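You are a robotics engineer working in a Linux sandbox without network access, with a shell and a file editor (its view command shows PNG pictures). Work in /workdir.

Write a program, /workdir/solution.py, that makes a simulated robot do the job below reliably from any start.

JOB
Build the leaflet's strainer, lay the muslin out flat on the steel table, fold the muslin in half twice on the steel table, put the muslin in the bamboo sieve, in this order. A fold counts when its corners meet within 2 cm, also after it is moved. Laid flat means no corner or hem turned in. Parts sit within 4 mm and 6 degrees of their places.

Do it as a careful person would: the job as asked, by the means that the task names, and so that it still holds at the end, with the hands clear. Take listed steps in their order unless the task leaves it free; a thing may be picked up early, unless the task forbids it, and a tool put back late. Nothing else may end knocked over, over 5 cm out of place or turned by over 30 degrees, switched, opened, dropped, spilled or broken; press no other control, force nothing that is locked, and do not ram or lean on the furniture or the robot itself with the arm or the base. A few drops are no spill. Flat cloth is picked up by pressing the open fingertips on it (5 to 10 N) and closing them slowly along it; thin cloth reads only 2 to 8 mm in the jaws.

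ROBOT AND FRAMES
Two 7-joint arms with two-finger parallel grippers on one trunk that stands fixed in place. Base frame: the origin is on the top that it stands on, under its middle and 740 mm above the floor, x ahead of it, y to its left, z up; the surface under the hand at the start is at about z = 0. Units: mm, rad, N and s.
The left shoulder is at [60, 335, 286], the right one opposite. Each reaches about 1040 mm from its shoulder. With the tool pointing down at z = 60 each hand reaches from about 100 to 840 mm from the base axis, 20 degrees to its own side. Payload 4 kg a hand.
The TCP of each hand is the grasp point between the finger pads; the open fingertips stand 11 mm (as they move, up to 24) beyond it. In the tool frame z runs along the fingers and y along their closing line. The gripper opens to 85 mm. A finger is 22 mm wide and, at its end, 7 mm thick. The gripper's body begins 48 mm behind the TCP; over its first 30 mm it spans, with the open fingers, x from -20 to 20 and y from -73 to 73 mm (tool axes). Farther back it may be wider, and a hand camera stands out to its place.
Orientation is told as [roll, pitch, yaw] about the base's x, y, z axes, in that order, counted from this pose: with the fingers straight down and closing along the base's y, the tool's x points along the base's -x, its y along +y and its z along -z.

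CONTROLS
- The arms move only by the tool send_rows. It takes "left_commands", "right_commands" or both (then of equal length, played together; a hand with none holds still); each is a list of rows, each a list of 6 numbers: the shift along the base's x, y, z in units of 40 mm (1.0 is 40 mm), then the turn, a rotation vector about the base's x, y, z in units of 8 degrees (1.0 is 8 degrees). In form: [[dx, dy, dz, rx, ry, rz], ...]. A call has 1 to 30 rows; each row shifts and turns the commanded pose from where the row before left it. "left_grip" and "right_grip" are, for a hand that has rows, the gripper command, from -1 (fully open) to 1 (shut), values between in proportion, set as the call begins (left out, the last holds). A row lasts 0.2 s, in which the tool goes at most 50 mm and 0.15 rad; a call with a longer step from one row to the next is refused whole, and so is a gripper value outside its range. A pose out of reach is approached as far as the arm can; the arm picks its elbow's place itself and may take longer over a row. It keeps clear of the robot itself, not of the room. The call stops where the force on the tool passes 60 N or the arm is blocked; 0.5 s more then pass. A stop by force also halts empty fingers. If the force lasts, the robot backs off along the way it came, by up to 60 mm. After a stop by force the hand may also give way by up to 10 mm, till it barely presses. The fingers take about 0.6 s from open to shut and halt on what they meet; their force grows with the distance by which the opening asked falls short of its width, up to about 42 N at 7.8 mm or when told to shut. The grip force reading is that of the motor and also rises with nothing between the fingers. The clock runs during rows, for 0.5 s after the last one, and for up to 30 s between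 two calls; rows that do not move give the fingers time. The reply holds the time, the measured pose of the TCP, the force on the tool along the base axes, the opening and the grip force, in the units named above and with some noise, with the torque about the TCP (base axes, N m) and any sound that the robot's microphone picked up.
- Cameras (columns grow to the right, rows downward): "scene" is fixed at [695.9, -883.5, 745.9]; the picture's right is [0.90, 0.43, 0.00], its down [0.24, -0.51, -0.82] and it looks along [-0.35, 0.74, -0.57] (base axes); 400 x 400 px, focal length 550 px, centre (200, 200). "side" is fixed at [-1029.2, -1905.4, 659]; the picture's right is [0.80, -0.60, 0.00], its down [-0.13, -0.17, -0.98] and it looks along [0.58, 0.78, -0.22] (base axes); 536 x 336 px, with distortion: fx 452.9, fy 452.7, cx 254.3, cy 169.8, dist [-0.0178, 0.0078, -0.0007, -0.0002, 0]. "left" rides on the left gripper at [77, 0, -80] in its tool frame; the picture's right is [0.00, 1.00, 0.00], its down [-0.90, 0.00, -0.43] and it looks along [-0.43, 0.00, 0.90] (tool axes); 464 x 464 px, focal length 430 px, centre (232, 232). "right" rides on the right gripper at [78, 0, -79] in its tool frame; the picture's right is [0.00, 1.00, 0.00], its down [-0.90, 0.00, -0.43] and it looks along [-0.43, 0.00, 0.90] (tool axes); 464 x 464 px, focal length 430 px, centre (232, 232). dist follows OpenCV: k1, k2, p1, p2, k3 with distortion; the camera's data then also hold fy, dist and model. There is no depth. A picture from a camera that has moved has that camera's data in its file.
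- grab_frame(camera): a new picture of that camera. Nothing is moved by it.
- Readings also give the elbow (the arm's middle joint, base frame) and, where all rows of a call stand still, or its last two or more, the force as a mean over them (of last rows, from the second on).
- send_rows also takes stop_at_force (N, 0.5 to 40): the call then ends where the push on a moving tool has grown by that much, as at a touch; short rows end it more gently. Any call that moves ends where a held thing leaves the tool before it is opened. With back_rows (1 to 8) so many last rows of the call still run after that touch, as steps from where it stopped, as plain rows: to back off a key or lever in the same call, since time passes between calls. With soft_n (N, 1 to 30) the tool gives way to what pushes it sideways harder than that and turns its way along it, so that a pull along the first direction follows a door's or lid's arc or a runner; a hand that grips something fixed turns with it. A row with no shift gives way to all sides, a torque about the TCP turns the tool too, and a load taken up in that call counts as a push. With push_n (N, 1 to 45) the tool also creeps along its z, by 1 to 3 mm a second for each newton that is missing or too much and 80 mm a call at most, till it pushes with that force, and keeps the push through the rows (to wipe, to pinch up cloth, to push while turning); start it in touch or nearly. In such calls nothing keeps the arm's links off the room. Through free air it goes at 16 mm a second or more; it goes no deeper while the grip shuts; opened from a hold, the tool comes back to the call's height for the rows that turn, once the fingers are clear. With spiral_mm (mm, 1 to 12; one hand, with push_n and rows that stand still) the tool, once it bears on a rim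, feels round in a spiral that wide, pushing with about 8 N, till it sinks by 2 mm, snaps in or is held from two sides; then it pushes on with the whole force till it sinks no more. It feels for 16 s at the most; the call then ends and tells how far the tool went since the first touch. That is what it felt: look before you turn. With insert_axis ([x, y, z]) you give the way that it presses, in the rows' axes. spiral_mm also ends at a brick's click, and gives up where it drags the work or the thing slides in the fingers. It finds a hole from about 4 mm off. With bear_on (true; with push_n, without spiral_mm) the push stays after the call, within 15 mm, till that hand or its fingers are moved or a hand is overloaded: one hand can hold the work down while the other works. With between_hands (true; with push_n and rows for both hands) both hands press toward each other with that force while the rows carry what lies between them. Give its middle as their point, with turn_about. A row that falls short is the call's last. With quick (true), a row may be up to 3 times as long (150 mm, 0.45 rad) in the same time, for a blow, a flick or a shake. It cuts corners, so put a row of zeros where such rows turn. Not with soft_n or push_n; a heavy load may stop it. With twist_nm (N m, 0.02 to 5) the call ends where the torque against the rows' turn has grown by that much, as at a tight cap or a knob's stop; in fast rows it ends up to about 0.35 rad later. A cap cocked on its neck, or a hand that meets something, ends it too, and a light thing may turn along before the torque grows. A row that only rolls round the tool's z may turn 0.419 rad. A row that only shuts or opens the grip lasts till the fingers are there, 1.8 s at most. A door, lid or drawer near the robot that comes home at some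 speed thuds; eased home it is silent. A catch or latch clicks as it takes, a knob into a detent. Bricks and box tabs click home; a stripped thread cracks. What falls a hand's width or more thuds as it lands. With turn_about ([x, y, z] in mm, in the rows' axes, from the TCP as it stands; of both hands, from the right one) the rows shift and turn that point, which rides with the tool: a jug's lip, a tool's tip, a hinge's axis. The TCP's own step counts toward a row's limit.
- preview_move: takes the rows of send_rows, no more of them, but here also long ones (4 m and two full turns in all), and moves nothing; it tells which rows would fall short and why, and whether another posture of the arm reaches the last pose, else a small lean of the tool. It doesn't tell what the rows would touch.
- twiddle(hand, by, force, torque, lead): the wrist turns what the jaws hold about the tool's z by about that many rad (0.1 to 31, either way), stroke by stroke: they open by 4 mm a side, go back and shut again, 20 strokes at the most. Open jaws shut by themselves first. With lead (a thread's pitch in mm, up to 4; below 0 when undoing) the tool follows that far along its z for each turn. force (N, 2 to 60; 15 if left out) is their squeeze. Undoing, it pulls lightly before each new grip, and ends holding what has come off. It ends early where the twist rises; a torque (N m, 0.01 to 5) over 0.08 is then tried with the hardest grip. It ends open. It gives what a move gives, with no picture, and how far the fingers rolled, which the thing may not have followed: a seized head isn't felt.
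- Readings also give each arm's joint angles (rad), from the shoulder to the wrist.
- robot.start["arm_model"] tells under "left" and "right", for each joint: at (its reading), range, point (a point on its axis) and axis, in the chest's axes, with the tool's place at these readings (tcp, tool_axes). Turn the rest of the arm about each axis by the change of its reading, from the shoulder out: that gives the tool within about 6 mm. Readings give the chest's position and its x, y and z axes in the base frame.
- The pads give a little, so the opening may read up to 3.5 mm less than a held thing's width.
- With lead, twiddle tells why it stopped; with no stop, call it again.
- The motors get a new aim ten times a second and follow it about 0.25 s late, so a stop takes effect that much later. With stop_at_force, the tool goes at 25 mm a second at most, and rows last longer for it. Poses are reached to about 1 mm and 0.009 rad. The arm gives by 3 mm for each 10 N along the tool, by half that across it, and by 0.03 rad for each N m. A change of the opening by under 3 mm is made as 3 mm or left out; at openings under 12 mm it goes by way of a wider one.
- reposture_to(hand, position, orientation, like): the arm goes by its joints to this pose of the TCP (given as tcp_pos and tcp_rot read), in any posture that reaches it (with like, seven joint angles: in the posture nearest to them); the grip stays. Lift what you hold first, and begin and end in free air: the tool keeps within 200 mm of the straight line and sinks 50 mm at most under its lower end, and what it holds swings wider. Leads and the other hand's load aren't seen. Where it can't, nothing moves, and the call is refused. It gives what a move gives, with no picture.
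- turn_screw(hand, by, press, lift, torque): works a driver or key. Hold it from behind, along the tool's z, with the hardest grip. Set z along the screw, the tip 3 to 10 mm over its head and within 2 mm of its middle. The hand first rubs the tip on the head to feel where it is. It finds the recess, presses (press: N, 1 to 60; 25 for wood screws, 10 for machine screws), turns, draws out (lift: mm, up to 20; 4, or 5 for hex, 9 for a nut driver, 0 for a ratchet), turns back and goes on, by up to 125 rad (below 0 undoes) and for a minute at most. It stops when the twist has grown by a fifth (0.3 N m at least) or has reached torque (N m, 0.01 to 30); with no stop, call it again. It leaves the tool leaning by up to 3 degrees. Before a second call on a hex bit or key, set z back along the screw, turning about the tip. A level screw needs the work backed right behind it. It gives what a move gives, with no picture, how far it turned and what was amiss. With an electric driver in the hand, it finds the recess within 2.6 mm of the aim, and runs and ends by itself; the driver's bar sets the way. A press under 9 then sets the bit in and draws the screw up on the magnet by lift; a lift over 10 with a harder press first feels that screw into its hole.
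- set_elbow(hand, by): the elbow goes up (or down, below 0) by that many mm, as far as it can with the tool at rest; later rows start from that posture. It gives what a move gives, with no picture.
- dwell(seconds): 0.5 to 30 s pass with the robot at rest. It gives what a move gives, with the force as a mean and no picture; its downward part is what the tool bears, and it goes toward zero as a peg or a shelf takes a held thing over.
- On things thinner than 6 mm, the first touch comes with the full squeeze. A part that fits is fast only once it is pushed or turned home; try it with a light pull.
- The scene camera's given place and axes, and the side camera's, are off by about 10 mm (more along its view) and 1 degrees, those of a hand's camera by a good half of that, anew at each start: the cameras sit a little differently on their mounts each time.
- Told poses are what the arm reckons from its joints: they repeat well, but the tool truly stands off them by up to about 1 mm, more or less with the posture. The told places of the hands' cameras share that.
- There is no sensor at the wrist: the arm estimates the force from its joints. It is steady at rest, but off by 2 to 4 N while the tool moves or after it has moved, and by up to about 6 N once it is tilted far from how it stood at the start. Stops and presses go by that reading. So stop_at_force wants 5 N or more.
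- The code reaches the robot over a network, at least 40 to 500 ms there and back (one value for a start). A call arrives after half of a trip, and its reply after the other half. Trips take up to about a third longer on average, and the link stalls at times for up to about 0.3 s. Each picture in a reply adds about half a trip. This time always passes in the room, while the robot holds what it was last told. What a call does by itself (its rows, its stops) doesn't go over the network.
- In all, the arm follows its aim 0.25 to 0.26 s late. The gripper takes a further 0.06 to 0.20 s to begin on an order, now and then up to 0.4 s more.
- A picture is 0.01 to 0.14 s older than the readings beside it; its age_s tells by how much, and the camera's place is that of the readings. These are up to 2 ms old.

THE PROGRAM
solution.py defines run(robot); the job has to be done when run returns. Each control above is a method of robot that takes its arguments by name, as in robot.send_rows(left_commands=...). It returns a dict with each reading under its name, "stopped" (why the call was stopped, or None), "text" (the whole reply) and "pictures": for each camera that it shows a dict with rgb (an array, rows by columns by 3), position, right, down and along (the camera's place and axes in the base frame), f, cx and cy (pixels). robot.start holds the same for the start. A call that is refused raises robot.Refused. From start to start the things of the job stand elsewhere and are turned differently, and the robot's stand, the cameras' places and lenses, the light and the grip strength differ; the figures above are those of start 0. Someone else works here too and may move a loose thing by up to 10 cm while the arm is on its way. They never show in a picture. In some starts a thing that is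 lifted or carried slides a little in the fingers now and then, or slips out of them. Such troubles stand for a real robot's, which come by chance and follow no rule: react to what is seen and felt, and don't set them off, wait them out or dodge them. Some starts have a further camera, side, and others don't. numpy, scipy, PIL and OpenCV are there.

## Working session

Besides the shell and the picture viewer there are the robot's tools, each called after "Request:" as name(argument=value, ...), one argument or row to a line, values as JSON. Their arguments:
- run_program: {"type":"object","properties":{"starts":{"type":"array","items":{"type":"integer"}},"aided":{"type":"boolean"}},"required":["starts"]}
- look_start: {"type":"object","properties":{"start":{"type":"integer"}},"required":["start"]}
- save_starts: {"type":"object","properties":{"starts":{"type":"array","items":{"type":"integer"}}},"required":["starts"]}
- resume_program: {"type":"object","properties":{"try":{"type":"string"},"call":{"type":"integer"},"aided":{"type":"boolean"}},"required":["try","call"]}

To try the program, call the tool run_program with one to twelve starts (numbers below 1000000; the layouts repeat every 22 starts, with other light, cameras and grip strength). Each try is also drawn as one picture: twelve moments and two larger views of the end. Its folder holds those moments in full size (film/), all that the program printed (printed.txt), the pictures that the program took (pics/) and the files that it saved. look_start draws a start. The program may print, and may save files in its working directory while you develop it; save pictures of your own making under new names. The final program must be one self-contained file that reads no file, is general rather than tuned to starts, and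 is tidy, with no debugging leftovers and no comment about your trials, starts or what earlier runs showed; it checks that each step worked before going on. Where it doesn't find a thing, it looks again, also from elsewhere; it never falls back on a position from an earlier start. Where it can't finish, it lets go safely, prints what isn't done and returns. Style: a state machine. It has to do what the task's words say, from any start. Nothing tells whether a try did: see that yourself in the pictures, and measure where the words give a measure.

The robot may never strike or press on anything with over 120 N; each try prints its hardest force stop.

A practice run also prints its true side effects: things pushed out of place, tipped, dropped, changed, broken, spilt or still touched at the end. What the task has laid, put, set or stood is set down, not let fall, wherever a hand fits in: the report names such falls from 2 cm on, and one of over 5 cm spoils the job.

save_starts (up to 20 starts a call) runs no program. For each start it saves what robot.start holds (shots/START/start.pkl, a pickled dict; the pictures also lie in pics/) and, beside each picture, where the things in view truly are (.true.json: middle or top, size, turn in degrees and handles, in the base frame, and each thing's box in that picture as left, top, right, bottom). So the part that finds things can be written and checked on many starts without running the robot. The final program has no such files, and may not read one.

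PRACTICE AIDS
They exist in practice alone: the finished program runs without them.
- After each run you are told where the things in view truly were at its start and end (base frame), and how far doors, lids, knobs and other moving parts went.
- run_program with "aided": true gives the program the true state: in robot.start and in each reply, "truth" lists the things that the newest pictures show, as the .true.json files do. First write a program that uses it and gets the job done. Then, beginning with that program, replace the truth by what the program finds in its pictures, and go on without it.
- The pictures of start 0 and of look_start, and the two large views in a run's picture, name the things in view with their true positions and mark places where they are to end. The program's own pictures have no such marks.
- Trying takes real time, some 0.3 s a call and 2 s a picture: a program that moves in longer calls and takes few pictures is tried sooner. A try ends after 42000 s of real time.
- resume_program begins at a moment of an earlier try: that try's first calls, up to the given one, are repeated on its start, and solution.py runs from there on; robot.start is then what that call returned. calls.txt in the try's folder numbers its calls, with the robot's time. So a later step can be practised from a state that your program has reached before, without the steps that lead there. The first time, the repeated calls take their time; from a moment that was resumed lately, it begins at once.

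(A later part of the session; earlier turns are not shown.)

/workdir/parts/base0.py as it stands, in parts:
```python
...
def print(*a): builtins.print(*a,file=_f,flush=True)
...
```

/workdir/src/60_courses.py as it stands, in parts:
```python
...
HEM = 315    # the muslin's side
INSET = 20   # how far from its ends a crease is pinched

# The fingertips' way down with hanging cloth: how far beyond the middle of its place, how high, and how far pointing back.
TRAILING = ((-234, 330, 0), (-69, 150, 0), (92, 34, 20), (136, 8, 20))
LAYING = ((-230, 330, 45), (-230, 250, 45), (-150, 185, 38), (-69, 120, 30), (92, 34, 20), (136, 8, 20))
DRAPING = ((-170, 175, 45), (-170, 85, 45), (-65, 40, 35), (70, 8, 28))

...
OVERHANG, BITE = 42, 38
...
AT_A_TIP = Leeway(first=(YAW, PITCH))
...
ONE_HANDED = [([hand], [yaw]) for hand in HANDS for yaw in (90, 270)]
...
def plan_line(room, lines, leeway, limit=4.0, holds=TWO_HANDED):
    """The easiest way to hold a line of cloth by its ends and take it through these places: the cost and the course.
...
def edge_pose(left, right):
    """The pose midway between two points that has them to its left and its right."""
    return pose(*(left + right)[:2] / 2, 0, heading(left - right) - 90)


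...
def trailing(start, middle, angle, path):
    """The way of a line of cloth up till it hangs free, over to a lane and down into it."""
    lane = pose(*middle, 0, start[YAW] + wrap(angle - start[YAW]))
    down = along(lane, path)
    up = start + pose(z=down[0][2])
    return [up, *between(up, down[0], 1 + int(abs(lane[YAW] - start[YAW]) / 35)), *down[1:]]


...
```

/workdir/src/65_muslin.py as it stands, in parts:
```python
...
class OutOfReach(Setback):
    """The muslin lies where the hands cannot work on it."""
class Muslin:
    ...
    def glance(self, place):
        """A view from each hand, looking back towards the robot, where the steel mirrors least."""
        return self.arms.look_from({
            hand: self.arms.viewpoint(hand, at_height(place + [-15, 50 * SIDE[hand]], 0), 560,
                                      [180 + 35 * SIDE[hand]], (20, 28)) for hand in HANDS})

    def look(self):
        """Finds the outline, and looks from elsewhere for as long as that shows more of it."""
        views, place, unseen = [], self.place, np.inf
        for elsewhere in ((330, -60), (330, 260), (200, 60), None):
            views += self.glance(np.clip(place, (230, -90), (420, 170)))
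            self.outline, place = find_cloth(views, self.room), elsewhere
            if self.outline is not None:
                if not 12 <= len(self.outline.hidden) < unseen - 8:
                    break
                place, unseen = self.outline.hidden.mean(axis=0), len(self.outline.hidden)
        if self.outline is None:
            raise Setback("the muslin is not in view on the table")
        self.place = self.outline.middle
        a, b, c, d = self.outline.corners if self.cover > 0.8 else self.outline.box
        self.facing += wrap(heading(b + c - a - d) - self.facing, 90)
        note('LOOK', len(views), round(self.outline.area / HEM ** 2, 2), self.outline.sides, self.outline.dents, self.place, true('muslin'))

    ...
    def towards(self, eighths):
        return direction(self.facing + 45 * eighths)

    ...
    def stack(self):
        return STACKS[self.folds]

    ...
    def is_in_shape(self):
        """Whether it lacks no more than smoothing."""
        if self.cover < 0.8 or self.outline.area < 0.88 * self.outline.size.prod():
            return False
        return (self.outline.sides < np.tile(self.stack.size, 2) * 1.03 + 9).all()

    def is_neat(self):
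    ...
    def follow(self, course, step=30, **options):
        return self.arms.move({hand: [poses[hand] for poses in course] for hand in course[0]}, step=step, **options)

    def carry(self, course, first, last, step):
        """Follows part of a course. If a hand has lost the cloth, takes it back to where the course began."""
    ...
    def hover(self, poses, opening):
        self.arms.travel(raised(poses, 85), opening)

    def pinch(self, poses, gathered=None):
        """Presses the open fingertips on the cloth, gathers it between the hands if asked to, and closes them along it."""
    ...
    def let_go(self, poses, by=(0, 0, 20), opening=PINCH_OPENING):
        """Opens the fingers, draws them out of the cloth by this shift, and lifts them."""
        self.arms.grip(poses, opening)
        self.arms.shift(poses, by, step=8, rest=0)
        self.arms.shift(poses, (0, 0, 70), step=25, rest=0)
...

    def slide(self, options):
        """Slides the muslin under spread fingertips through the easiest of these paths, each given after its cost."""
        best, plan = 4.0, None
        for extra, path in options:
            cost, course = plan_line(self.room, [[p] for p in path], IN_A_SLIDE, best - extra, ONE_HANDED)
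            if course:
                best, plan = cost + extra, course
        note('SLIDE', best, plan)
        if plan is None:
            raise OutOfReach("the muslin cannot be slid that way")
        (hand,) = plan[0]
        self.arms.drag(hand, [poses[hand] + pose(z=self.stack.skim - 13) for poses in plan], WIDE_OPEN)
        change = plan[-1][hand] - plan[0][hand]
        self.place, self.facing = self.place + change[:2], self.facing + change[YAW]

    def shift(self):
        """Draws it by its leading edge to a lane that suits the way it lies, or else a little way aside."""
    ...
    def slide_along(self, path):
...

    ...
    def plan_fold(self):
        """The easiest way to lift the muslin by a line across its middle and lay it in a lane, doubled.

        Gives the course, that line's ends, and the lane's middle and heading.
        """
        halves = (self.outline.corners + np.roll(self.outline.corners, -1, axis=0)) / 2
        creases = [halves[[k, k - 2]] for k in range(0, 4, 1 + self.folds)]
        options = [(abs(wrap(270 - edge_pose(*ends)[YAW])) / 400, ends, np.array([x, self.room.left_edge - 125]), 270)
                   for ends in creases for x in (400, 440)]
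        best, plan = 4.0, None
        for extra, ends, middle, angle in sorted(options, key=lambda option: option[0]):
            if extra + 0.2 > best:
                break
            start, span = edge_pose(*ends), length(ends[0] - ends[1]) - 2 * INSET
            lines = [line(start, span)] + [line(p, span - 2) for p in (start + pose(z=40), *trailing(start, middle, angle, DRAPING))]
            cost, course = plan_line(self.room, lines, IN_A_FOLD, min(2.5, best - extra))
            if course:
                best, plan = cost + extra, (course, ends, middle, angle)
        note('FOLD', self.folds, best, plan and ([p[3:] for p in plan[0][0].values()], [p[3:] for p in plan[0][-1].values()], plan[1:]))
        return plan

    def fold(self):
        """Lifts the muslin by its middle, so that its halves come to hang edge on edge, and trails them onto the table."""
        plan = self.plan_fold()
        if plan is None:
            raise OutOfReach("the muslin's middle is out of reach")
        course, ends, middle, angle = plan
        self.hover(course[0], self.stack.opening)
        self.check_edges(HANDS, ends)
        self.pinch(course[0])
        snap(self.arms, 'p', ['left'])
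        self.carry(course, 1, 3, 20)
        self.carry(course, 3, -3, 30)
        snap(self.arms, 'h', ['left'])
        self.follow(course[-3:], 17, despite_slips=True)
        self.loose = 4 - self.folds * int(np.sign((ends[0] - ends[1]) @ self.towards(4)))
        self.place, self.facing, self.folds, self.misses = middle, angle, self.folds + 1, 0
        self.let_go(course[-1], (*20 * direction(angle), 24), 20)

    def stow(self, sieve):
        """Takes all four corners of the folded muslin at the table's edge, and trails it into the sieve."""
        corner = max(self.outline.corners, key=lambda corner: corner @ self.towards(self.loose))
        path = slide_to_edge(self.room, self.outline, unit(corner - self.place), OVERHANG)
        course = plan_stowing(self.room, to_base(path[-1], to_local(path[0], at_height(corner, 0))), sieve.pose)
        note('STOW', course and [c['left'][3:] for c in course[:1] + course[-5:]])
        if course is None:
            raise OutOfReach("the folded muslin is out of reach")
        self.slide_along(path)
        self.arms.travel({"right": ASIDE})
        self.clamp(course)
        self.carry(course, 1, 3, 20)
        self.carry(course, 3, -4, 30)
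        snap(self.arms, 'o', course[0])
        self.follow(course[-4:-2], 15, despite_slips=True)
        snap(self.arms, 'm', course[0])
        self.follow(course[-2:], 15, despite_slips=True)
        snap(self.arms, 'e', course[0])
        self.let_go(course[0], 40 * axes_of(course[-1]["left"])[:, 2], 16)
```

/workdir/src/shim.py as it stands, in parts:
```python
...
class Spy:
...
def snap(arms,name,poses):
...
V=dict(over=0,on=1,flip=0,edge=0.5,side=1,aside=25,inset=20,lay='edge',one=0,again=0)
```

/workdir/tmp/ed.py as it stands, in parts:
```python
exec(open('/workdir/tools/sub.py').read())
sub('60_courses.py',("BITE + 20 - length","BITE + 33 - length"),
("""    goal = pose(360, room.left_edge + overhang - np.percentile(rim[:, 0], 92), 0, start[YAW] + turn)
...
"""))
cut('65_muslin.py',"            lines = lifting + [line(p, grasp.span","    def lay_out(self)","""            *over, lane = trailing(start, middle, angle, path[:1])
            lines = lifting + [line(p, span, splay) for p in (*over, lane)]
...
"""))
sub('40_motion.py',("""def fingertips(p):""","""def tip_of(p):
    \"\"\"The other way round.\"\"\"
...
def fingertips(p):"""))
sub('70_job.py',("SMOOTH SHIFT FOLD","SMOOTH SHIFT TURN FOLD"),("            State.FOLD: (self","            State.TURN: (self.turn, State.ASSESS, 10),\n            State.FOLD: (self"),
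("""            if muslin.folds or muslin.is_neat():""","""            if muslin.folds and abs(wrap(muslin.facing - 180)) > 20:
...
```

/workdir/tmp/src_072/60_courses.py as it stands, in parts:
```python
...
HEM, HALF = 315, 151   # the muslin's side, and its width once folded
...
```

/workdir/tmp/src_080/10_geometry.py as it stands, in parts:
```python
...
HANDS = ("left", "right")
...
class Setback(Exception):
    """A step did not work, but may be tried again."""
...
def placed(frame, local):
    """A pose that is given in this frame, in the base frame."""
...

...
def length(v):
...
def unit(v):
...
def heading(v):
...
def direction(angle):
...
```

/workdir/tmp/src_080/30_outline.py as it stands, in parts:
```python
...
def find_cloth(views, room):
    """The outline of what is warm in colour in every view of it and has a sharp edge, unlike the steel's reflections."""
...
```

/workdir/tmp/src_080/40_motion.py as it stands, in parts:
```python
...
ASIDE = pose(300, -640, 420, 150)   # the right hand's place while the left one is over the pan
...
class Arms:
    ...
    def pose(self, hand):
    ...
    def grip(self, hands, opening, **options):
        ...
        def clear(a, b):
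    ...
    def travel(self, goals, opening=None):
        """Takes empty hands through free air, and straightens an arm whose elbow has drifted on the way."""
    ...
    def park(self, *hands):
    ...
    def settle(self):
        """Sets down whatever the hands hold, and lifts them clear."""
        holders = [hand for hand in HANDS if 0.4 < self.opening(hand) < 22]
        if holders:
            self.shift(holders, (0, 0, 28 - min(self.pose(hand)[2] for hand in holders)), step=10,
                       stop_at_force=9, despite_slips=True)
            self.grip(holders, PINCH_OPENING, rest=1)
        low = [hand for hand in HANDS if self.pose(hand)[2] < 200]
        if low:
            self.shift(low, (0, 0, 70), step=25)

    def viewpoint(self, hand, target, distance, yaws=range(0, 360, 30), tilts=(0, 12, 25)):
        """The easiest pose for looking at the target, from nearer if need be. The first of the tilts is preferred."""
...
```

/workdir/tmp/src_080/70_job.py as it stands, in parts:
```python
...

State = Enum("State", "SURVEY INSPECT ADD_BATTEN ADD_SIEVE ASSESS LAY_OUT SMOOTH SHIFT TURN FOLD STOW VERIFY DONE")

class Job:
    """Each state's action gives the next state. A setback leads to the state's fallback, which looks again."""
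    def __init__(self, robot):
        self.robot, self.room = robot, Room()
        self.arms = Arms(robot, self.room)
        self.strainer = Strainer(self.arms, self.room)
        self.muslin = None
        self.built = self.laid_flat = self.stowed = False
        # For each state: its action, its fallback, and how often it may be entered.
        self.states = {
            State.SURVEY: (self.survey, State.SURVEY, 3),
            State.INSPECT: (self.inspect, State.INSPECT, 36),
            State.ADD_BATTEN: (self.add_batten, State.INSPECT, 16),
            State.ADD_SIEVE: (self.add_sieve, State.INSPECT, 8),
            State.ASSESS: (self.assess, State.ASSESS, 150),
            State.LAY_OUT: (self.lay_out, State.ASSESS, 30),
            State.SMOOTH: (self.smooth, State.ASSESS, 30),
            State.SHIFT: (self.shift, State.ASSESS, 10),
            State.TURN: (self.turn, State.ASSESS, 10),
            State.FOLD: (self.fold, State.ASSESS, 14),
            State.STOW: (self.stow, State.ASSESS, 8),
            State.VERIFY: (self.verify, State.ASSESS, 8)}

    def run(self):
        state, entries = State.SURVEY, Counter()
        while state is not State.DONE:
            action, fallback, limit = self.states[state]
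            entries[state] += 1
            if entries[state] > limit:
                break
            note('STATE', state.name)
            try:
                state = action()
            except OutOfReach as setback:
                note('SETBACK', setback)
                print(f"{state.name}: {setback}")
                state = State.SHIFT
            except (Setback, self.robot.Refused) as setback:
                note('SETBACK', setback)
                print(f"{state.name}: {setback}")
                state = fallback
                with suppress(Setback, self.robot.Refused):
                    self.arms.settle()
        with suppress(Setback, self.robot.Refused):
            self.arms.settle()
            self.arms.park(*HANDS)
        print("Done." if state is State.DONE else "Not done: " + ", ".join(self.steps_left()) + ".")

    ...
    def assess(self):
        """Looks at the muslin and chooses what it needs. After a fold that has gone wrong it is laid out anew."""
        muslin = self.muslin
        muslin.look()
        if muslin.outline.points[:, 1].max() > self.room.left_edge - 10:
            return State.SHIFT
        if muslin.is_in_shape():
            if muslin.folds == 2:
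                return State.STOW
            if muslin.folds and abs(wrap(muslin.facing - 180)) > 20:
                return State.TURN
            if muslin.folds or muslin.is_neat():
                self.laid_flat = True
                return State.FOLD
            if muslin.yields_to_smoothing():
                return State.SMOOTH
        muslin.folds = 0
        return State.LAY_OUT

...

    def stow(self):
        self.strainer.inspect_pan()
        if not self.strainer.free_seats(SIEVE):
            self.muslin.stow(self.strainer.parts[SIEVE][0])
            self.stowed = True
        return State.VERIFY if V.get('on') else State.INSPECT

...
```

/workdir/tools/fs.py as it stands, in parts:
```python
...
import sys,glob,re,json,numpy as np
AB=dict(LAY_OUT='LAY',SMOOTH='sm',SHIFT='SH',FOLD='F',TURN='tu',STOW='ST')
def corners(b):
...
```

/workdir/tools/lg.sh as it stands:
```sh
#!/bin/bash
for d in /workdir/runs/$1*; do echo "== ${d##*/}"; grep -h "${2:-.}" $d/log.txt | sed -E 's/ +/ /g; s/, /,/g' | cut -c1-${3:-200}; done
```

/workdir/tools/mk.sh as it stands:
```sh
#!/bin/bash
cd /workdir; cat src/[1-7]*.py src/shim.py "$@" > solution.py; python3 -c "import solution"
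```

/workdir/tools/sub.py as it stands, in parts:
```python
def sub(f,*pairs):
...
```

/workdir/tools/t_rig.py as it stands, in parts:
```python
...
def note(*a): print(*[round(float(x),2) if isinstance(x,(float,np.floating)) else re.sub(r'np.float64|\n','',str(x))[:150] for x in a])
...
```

Request:
resume_program(
  try="079_start149",
  call=212,
  aided=true,
)

```text
start 149: the program ran to its end; ended at 636 s after 108 calls; force stops 0; side effects: none; picture: runs/087_start149/film.png
truly, at the start (base frame, mm): sieve batten middle [459.0, 315.0, 13.0], turned -89.0 degrees; sieve batten middle [530.0, 196.0, 13.0], turned 91.0 degrees; bamboo sieve middle [251.0, 209.0, 21.0], turned -94.0 degrees; muslin middle [312.0, -73.0, 16.0], its own corners [[433.0, -80.0, 6.0], [370.0, -15.0, 1.0], [218.0, -80.0, 1.0], [323.0, -198.0, 1.0]], 25% lying open; steel table top [320.0, -4.0, 0.0], turned 90.0 degrees; bamboo sieve top [251.0, 209.0, 4.0], turned 86.0 degrees; strainer leaflet middle [594.0, -169.0, 133.0], turned -86.0 degrees; blue syrup pan middle [340.0, -320.0, 38.0], turned 0.0 degrees; light switch rocker middle [734.0, 200.0, 453.0], turned to 7.0 degrees (shut -7.0, open 7.0)
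truly, at the end (base frame, mm): sieve batten middle [340.0, -266.0, 79.0], turned 0.0 degrees; sieve batten middle [340.0, -376.0, 79.0], turned -180.0 degrees; bamboo sieve middle [339.0, -319.0, 104.0], turned -90.0 degrees; muslin middle [380.0, 255.0, 5.0], its own corners [[462.0, 374.0, 19.0], [446.0, 137.0, 2.0], [450.0, 126.0, 2.0], [473.0, 371.0, 6.0]], 42% lying open; bamboo sieve top [339.0, -319.0, 87.0], turned -180.0 degrees; blue syrup pan middle [340.0, -320.0, 38.0], turned 0.0 degrees; strainer leaflet middle [594.0, -169.0, 133.0], turned -86.0 degrees; tiffin leaflet middle [459.0, 208.0, -327.0], turned -90.0 degrees
truly, parts that move: light switch rocker turns from -7 (shut) to 7 (open) degrees: 7 at the start, 7 to 7 on the way, 7 at the end
```

```bash
cd /workdir; tools/lg.sh 087 . 250 | tail -5
```

```text
[101 t625 r835] RES 53.9 {54: [6.4,8.1,2.3,2.3,5.5,6.4,2.9,3.2,5.5,6.7,2.9,2.9,3.2,8.4]}
[104 t629 r838] off [([-1.3,0.2])]
[105 t632 r853] off [([0.4,0.4])]
[106 t634 r871] pinched [2.9] [([ 0.8,-0.2])]
[108 t636 r883] RES 54.5 {54: [6.4,8.1,2.3,2.3,5.5,6.4,2.9,3.2,5.5,6.7,2.9,2.9,3.2,8.4,2.9]}
```

```bash
cd /workdir; grep -n -m1 -B12 -A14 'fell short' runs/073_start130/log.txt | sed -E 's/ +/ /g' | cut -c1-330; grep -n -m1 -B6 -A3 'fell short of its' runs/079_start150/log.txt | sed -E 's/ +/ /g' | cut -c1-330
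```

```text
55-[152 t338 r493] stretch 287 221.31 [2.0, 2.3]
56-[156 t347 r564] STATE ASSESS
57-[158 t354 r570] ! reposture_to []
58-[160 t354 r571] LOOK 2 0.79 [340.5 316.7 258.7 258.7] [27.4 56.8 22. 7.9] [228.1 151.5] [([[241, 362, 11], [331, 143, 1], [164, -51, 5], [89, 146, 10]], 32.0, 0.79, [211, 237, 242, 256, 264, 420])]
59-[160 t354 r571] STATE LAY_OUT
60-[160 t354 r571] PAIR [(1.86), (2.12), (2.26)]
61-[160 t354 r574] GRASP 0 False
62-[165 t372 r609] pinched [1.6, 2.0]
63-[168 t379 r667] stretch 259 174.37 [2.0, 2.0]
64-[169 t385 r700] ! send_rows ['left hand out of reach, approached as far as the arm can: row 11 (row 11: the arm would meet the other arm; short by 5.0 mm and 0.0 rad)']
65-[172 t389 r712] STATE ASSESS
66-[173 t390 r713] ! send_rows ['left hand out of reach, approached as far as the arm can: row 1 (row 1: the arm would meet the other arm; short by 10.0 mm and 0.14 rad)']
67:[174 t391 r714] SETBACK the left hand fell short of its place
68-[174 t391 r714] STATE ASSESS
69-[175 t394 r717] ! send_rows ['left hand out of reach, approached as far as the arm can: row 11 (row 11: joint 3, 7 at its end (1 is at the shoulder); short by 5.0 mm and 0.14 rad)']
70-[176 t398 r720] ! reposture_to []
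71-[176 t398 r720] SETBACK the left hand fell short of its place
72-[176 t398 r720] STATE ASSESS
73-[177 t399 r720] ! send_rows ['left hand out of reach, approached as far as the arm can: row 1 (row 1: joint 3, 7 at its end (1 is at the shoulder); short by 23.0 mm and 0.12 rad)']
74-[178 t400 r722] ! reposture_to []
75-[178 t400 r722] SETBACK the left hand fell short of its place
76-[178 t400 r722] STATE ASSESS
77-[179 t401 r723] ! send_rows ['left hand out of reach, approached as far as the arm can: row 1 (row 1: joint 3, 7 at its end (1 is at the shoulder); short by 22.0 mm and 0.10 rad)']
78-[179 t401 r723] SETBACK the left hand fell short of its place
79-[179 t401 r723] STATE ASSESS
80-[180 t402 r723] ! send_rows ['left hand out of reach, approached as far as the arm can: row 1 (row 1: joint 3, 7 at its end (1 is at the shoulder); short by 23.0 mm and 0.12 rad)']
81-[180 t402 r723] SETBACK the left hand fell short of its place
42-[127 t286 r525] stretch 287 188.68 [3.5, 2.0]
43-[129 t289 r560] ! send_rows ['right hand out of reach, approached as far as the arm can: row 1 (row 1: joint 1 at its end (1 is at the shoulder); short by 14.0 mm and 0.0 rad)']
44-[130 t291 r576] ! send_rows ['right hand out of reach, approached as far as the arm can: row 1 (row 1: joint 1 at its end (1 is at the shoulder); short by 26.0 mm and 0.03 rad)']
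45-[132 t293 r591] ! send_rows ['right hand out of reach, approached as far as the arm can: row 2 (row 2: joint 1 at its end (1 is at the shoulder); short by 5.0 mm and 0.0 rad)']
46-[133 t295 r593] STATE ASSESS
47-[134 t296 r594] ! send_rows ['right hand out of reach, approached as far as the arm can: row 1 (row 1: joint 1 at its end (1 is at the shoulder); short by 2.0 mm and 0.07 rad)']
48:[135 t297 r595] SETBACK the left hand fell short of its place
49-[135 t297 r595] STATE ASSESS
50-[136 t298 r596] ! send_rows ['right hand out of reach, approached as far as the arm can: row 4 (row 4: joint 1 at its end (1 is at the shoulder); short by 6.0 mm and 0.14 rad)']
51-[137 t302 r599] ! reposture_to []
```

```bash
cd /workdir; python3 - <<'E'
exec(open('/workdir/tools/sub.py').read())
sub('40_motion.py',('''and lifts them clear."""
        holders''','''and takes them out of the way."""
        holders'''),("""            self.shift(low, (0, 0, 70), step=25)
""","""            self.shift(low, (0, 0, 70), step=25)
        self.park(*HANDS)
"""))
sub('60_courses.py',("DRAPING = ","UNFURLING = ((-230, 420, 45), (-230, 330, 45), (-60, 170, 35), (130, 34, 20), (170, 8, 20))\nDRAPING = "),
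("INSET = 20   # how far from its ends a crease is pinched\n","INSET = 20   # how far from its ends a crease is pinched\nHALF = 163   # the most that half a side may measure: it grows by half of what the corners miss each other by\n"))
sub('65_muslin.py',
('''        return (self.outline.sides < np.tile(self.stack.size, 2) * 1.03 + 9).all()
''','''        return (self.outline.sides < np.tile(self.stack.size, 2) + 18 + 30 * bool(self.folds)).all()

    def is_folded_evenly(self):
        return (self.outline.sides < np.tile((HEM + 9, HALF, HALF)[self.folds - 1:self.folds + 1], 2)).all()

    @property
    def loose_corner(self):
        return max(self.outline.corners, key=lambda corner: corner @ self.towards(self.loose))
'''),
("            start, span = edge_pose(*ends), length(ends[0] - ends[1]) - 2 * INSET\n",
 "            start, span = placed(edge_pose(*ends), pose(ahead)), length(ends[0] - ends[1]) - 2 * INSET\n"),
("        best, plan = 4.0, None\n        for extra, ends","        ahead, best, plan = (1, 5, -2.5, 3, -1)[self.misses % 5], 4.0, None\n        for extra, ends"),
("        snap(self.arms, 'p', ['left'])\n","""        if self.folds and max(map(self.arms.opening, HANDS)) > 5.3:
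            self.arms.grip(HANDS, self.stack.opening, push_n=9)
            self.arms.shift(HANDS, (0, 0, 70), step=25)
            self.misses += 1
            note('PROPPED')
            return
"""),
("        snap(self.arms, 'h', ['left'])\n",""),
("""so that its halves come to hang edge on edge, and trails them onto the table.\"\"\"""",
 """so that its halves come to hang edge on edge, and trails them onto the table.

        Fingers that stay far apart are propped on a ridge and do not hold the inner layer: they spread it out again.
        \"\"\""""),
("        corner = max(self.outline.corners, key=lambda corner: corner @ self.towards(self.loose))\n        path","        corner = self.loose_corner\n        path"),
("""        self.slide_along(path)
        self.arms.travel({"right": ASIDE})
""","""        self.slide_along(path)
        slid = find_cloth(self.glance(self.place), self.room)
        note('slid', slid and slid.middle - path[-1][:2])
        if slid is None or length(slid.middle + [0, OVERHANG / 5] - path[-1][:2]) > 16:
            raise Setback("the muslin has not come to the table's edge")
        self.arms.travel({"right": ASIDE})
"""),
("""        snap(self.arms, 'o', course[0])
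        self.follow(course[-4:-2], 15, despite_slips=True)
        snap(self.arms, 'm', course[0])
        self.follow(course[-2:], 15, despite_slips=True)
        snap(self.arms, 'e', course[0])
""","""        snap(self.arms, 'o', course[0])
        self.follow(course[-4:], 15, despite_slips=True)
"""),
("""where the steel mirrors least.\"\"\"
""","""where the steel mirrors least.\"\"\"
        place = np.clip(place, (230, -90), (420, 170))
"""),("self.glance(np.clip(place, (230, -90), (420, 170)))","self.glance(place)"),
("    def stow(self, sieve):",'''    def unfold(self):
        """Lifts the top layer alone by its corner till the folds fall open, and trails the muslin onto the table."""
        outward = unit(self.towards(self.loose) + self.towards(2) * (self.folds == 1))
        start = pose(*max(self.outline.corners, key=outward.dot) - 48 * outward, 0, heading(outward))
        best, plan = np.inf, None
        for (extra, angle, middle, _), flip in itertools.product(sorted(self.lanes)[:10], (0, 180)):
            path = [start + pose(z=z, yaw=flip) for z in (0, 60)] + trailing(start + pose(yaw=flip), middle, angle, UNFURLING)
            cost, course = plan_line(self.room, [[p] for p in path], AT_A_TIP, min(2, best - extra), ONE_HANDED)
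            if course:
                best, plan = cost + extra - 0.1, (course, middle, angle)
        note('UNFOLD', best, plan and (plan[0][0], plan[1:]))
        if plan is None:
            raise OutOfReach("the muslin's corners are out of reach")
        course, self.place, angle = plan
        self.hover(course[0], 30)
        self.pinch(course[0])
        self.carry(course, 1, 2, 30)
        self.folds, self.tried, self.hoped = 0, [], 0.0
        self.follow(course[2:], 40, despite_slips=True)
        self.let_go(course[-1], (*14 * direction(angle), 30), 24)

    def stow(self, sieve):'''))
sub('70_job.py',("TURN FOLD STOW","TURN FOLD UNFOLD STOW"),
("State.ASSESS, 14),\n","State.ASSESS, 40),\n            State.UNFOLD: (self.unfold, State.ASSESS, 10),\n"),
("            self.arms.settle()\n            self.arms.park(*HANDS)\n","            self.arms.settle()\n"),
("            if muslin.folds == 2:\n","            if muslin.folds and not muslin.is_folded_evenly():\n                return State.UNFOLD\n            if muslin.folds == 2:\n"),
("    def stow(self):","    def unfold(self):\n        self.muslin.unfold()\n        return State.ASSESS\n\n    def stow(self):"))
E
cat > tmp/r_full.py <<'E'
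def run(robot):
  try:
    k=int(np.sum(robot.start['pictures']['scene']['rgb'][::50,::50]))
    var=dict(); V.update(var); note('VAR',var)
    job=Job(Spy(robot)); a,f,n=job.states[State.ASSESS]
    def assess():
        s=a(); M=job.muslin
        if time.time()-_T0>(2600 if M.folds==0 else 3400): print('TIME LIMIT'); return State.DONE
        return s
    job.states[State.ASSESS]=(assess,f,40); job.run()
  except Exception as e: note(traceback.format_exc()); print('EXC',e)
E
cat tools/t_rig.py; sed -i "s/AB=dict(/AB=dict(UNFOLD='UN',/" tools/fs.py
```

```text
# dry run of solution.py's muslin actions on logged pictures, with arms that just arrive
import sys,os,glob,time,pickle
os.chdir('/workdir/tmp')
src=open('/workdir/tools/lib.py').read().replace("for f in sorted(glob.glob('/workdir/src/[1-8]*.py'))","for f in ['/workdir/solution.py']")
exec(src)
def note(*a): print(*[round(float(x),2) if isinstance(x,(float,np.floating)) else re.sub(r'np.float64|\n','',str(x))[:150] for x in a])
RNG=np.random.default_rng(int(sys.argv[3]) if len(sys.argv)>3 else 0)
d=glob.glob(f'/workdir/runs/{sys.argv[1]}')[0]; room=room_of(d)
class FR:
    def grab_frame(s,**k): pass
class FA(Arms):
    def __init__(s): s.room=room; s.P=dict(PARKED); s.readings={'stopped':None}; s.robot=FR(); s.rows=0
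    def pose(s,h): return s.P[h].copy()
    def opening(s,h): return 2
    def force(s,h): return np.zeros(3)
    def play(s,paths,*a,**k): s.P.update({h:p[-1] for h,p in paths.items()}); s.rows+=max(map(len,paths.values()))+4; return False
    def travel(s,goals,opening=None): s.move(s.route(goals,opening))
    def look(s,h): return VS[h=='right']
L=[l for l in open(d+'/log.txt') if ' LOOK ' in l]; files=sorted(glob.glob(d+'/p*.pkl')); M=Muslin(FA(),room)
for a in sys.argv[2].split(','):
    j,f,act=a.split(':'); l=L[int(j)]; n=int(l[1:].split()[0]); k=int(l.split('LOOK ')[1].split()[0])
    VS=[loadc(x,room) for x in [x for x in files if int(x.split('/p')[-1][:-4])<=n][-k:]]
    M.outline=find_cloth(VS,room); M.place=M.outline.middle; M.folds=int(f); M.loose=4-(M.folds==2); M.wiped=set(); M.misses=1; M.facing=heading(M.outline.corners[2]-M.outline.corners[1]); M.flaws=[]; t=time.time(); M.arms.rows=0
    getattr(M,act)(*[room.things[2]]*(act=='stow')); print('--',act,'cpu',round(time.time()-t),'robot',M.arms.rows//5)
```

```bash
cd /workdir; tools/mk.sh tmp/r_full.py; python3 tools/t_rig.py 079_start146 0:0:lay_out,3:0:fold,4:1:unfold,4:1:turn,5:1:fold,6:2:unfold,6:2:stow 2>&1 | grep -v '^off\|^hems' | cut -c1-200
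```

```text
PAIR [(1.74), (2.85), (3.07)]
GRASP 45 False  270 [330. 251.]
pinched [2, 2] [array([-0.5,  0.4]), array([-0.1,  0.6])]
stretch 287 287.0 [2, 2]
-- lay_out cpu 5 robot 31
FOLD 0 0.32 ([array([153.,   6.,   0.]), array([153., -12.,   0.])], [array([180.,   6., -34.]), array([180., -12., -28.])], (array([[508.9,  97. ],       [238.9,
pinched [2, 2] [array([-0.6,  0.3]), array([ 1.1, -0.6])]
-- fold cpu 1 robot 26
UNFOLD -1.55 ({'left': array([281.2, 278.2,  25.8, 134.4, -12. ,   0. ])}, (array([330., 251.]), 270))
pinched [2] [array([ 1.2, -1.2])]
-- unfold cpu 1 robot 21
SLIDE 0.0 [{'left': array([396.2, 324.8,  24. ,  89.4,   0. ,   0. ])}, {'left': array([370. , 270. ,  24. ,  89.4,   0. ,   0. ])}, {'left': array([370., 270.,
-- turn cpu 0 robot 20
FOLD 1 0.27 ([array([182.8,  -6. ,   0. ]), array([362.8, -24. ,   0. ])], [array([180.,  -6., -22.]), array([360., -24.,  34.])], (array([[437.1, 265.2],       [
pinched [2, 2] [array([0.8, 0. ]), array([-3.2, -0.2])]
-- fold cpu 1 robot 25
UNFOLD -1.51 ({'left': array([479.7, 268. ,  24. ,  51. ,   0. ,   0. ])}, (array([330., 251.]), 270))
pinched [2] [array([0., 0.])]
-- unfold cpu 0 robot 24
STOW [array([180.,   0.,  90.]), array([225.,   0.,  38.]), array([225.,   0.,  32.]), array([225.,   0.,  31.]), array([225.,   0.,  36.]), array([225.,  
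SLIDE 0.0 [{'left': array([438.6, 317.6,  24. ,  44.5,   0. ,   0. ])}, {'left': array([420. , 330. ,  24. ,  44.5,   0. ,   0. ])}, {'left': array([420., 330.,
Traceback (most recent call last):
  File "/workdir/tools/t_rig.py", line 24, in <module>
    getattr(M,act)(*[room.things[2]]*(act=='stow')); print('--',act,'cpu',round(time.time()-t),'robot',M.arms.rows//5)
    ~~~~~~~~~~~~~~^^^^^^^^^^^^^^^^^^^^^^^^^^^^^^^^^
  File "/workdir/solution.py", line 1856, in stow
    self.slide_along(path)
    ~~~~~~~~~~~~~~~~^^^^^^
  File "/workdir/solution.py", line 1660, in slide_along
    self.slide((turn / 300, [p + pose(yaw=turn) for p in path]) for turn in (0, 90))
    ~~~~~~~~~~^^^^^^^^^^^^^^^^^^^^^^^^^^^^^^^^^^^^^^^^^^^^^^^^^^^^^^^^^^^^^^^^^^^^^^
  File "/workdir/solution.py", line 1643, in slide
    self.arms.drag(hand, [poses[hand] + pose(z=self.stack.skim - 13) for poses in plan], WIDE_OPEN)
    ~~~~~~~~~~~~~~^^^^^^^^^^^^^^^^^^^^^^^^^^^^^^^^^^^^^^^^^^^^^^^^^^^^^^^^^^^^^^^^^^^^^^^^^^^^^^^^^
  File "/workdir/solution.py", line 859, in drag
    self.park(OTHER[hand])
    ~~~~~~~~~^^^^^^^^^^^^^
  File "/workdir/solution.py", line 855, in park
    self.travel(away)
    ~~~~~~~~~~~^^^^^^
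  File "/workdir/tools/t_rig.py", line 17, in travel
    def travel(s,goals,opening=None): s.move(s.route(goals,opening))
                                             ~~~~~~~^^^^^^^^^^^^^^^
  File "/workdir/solution.py", line 824, in route
    raise Setback("there is no clear way for the hands")
Setback: there is no clear way for the hands
```

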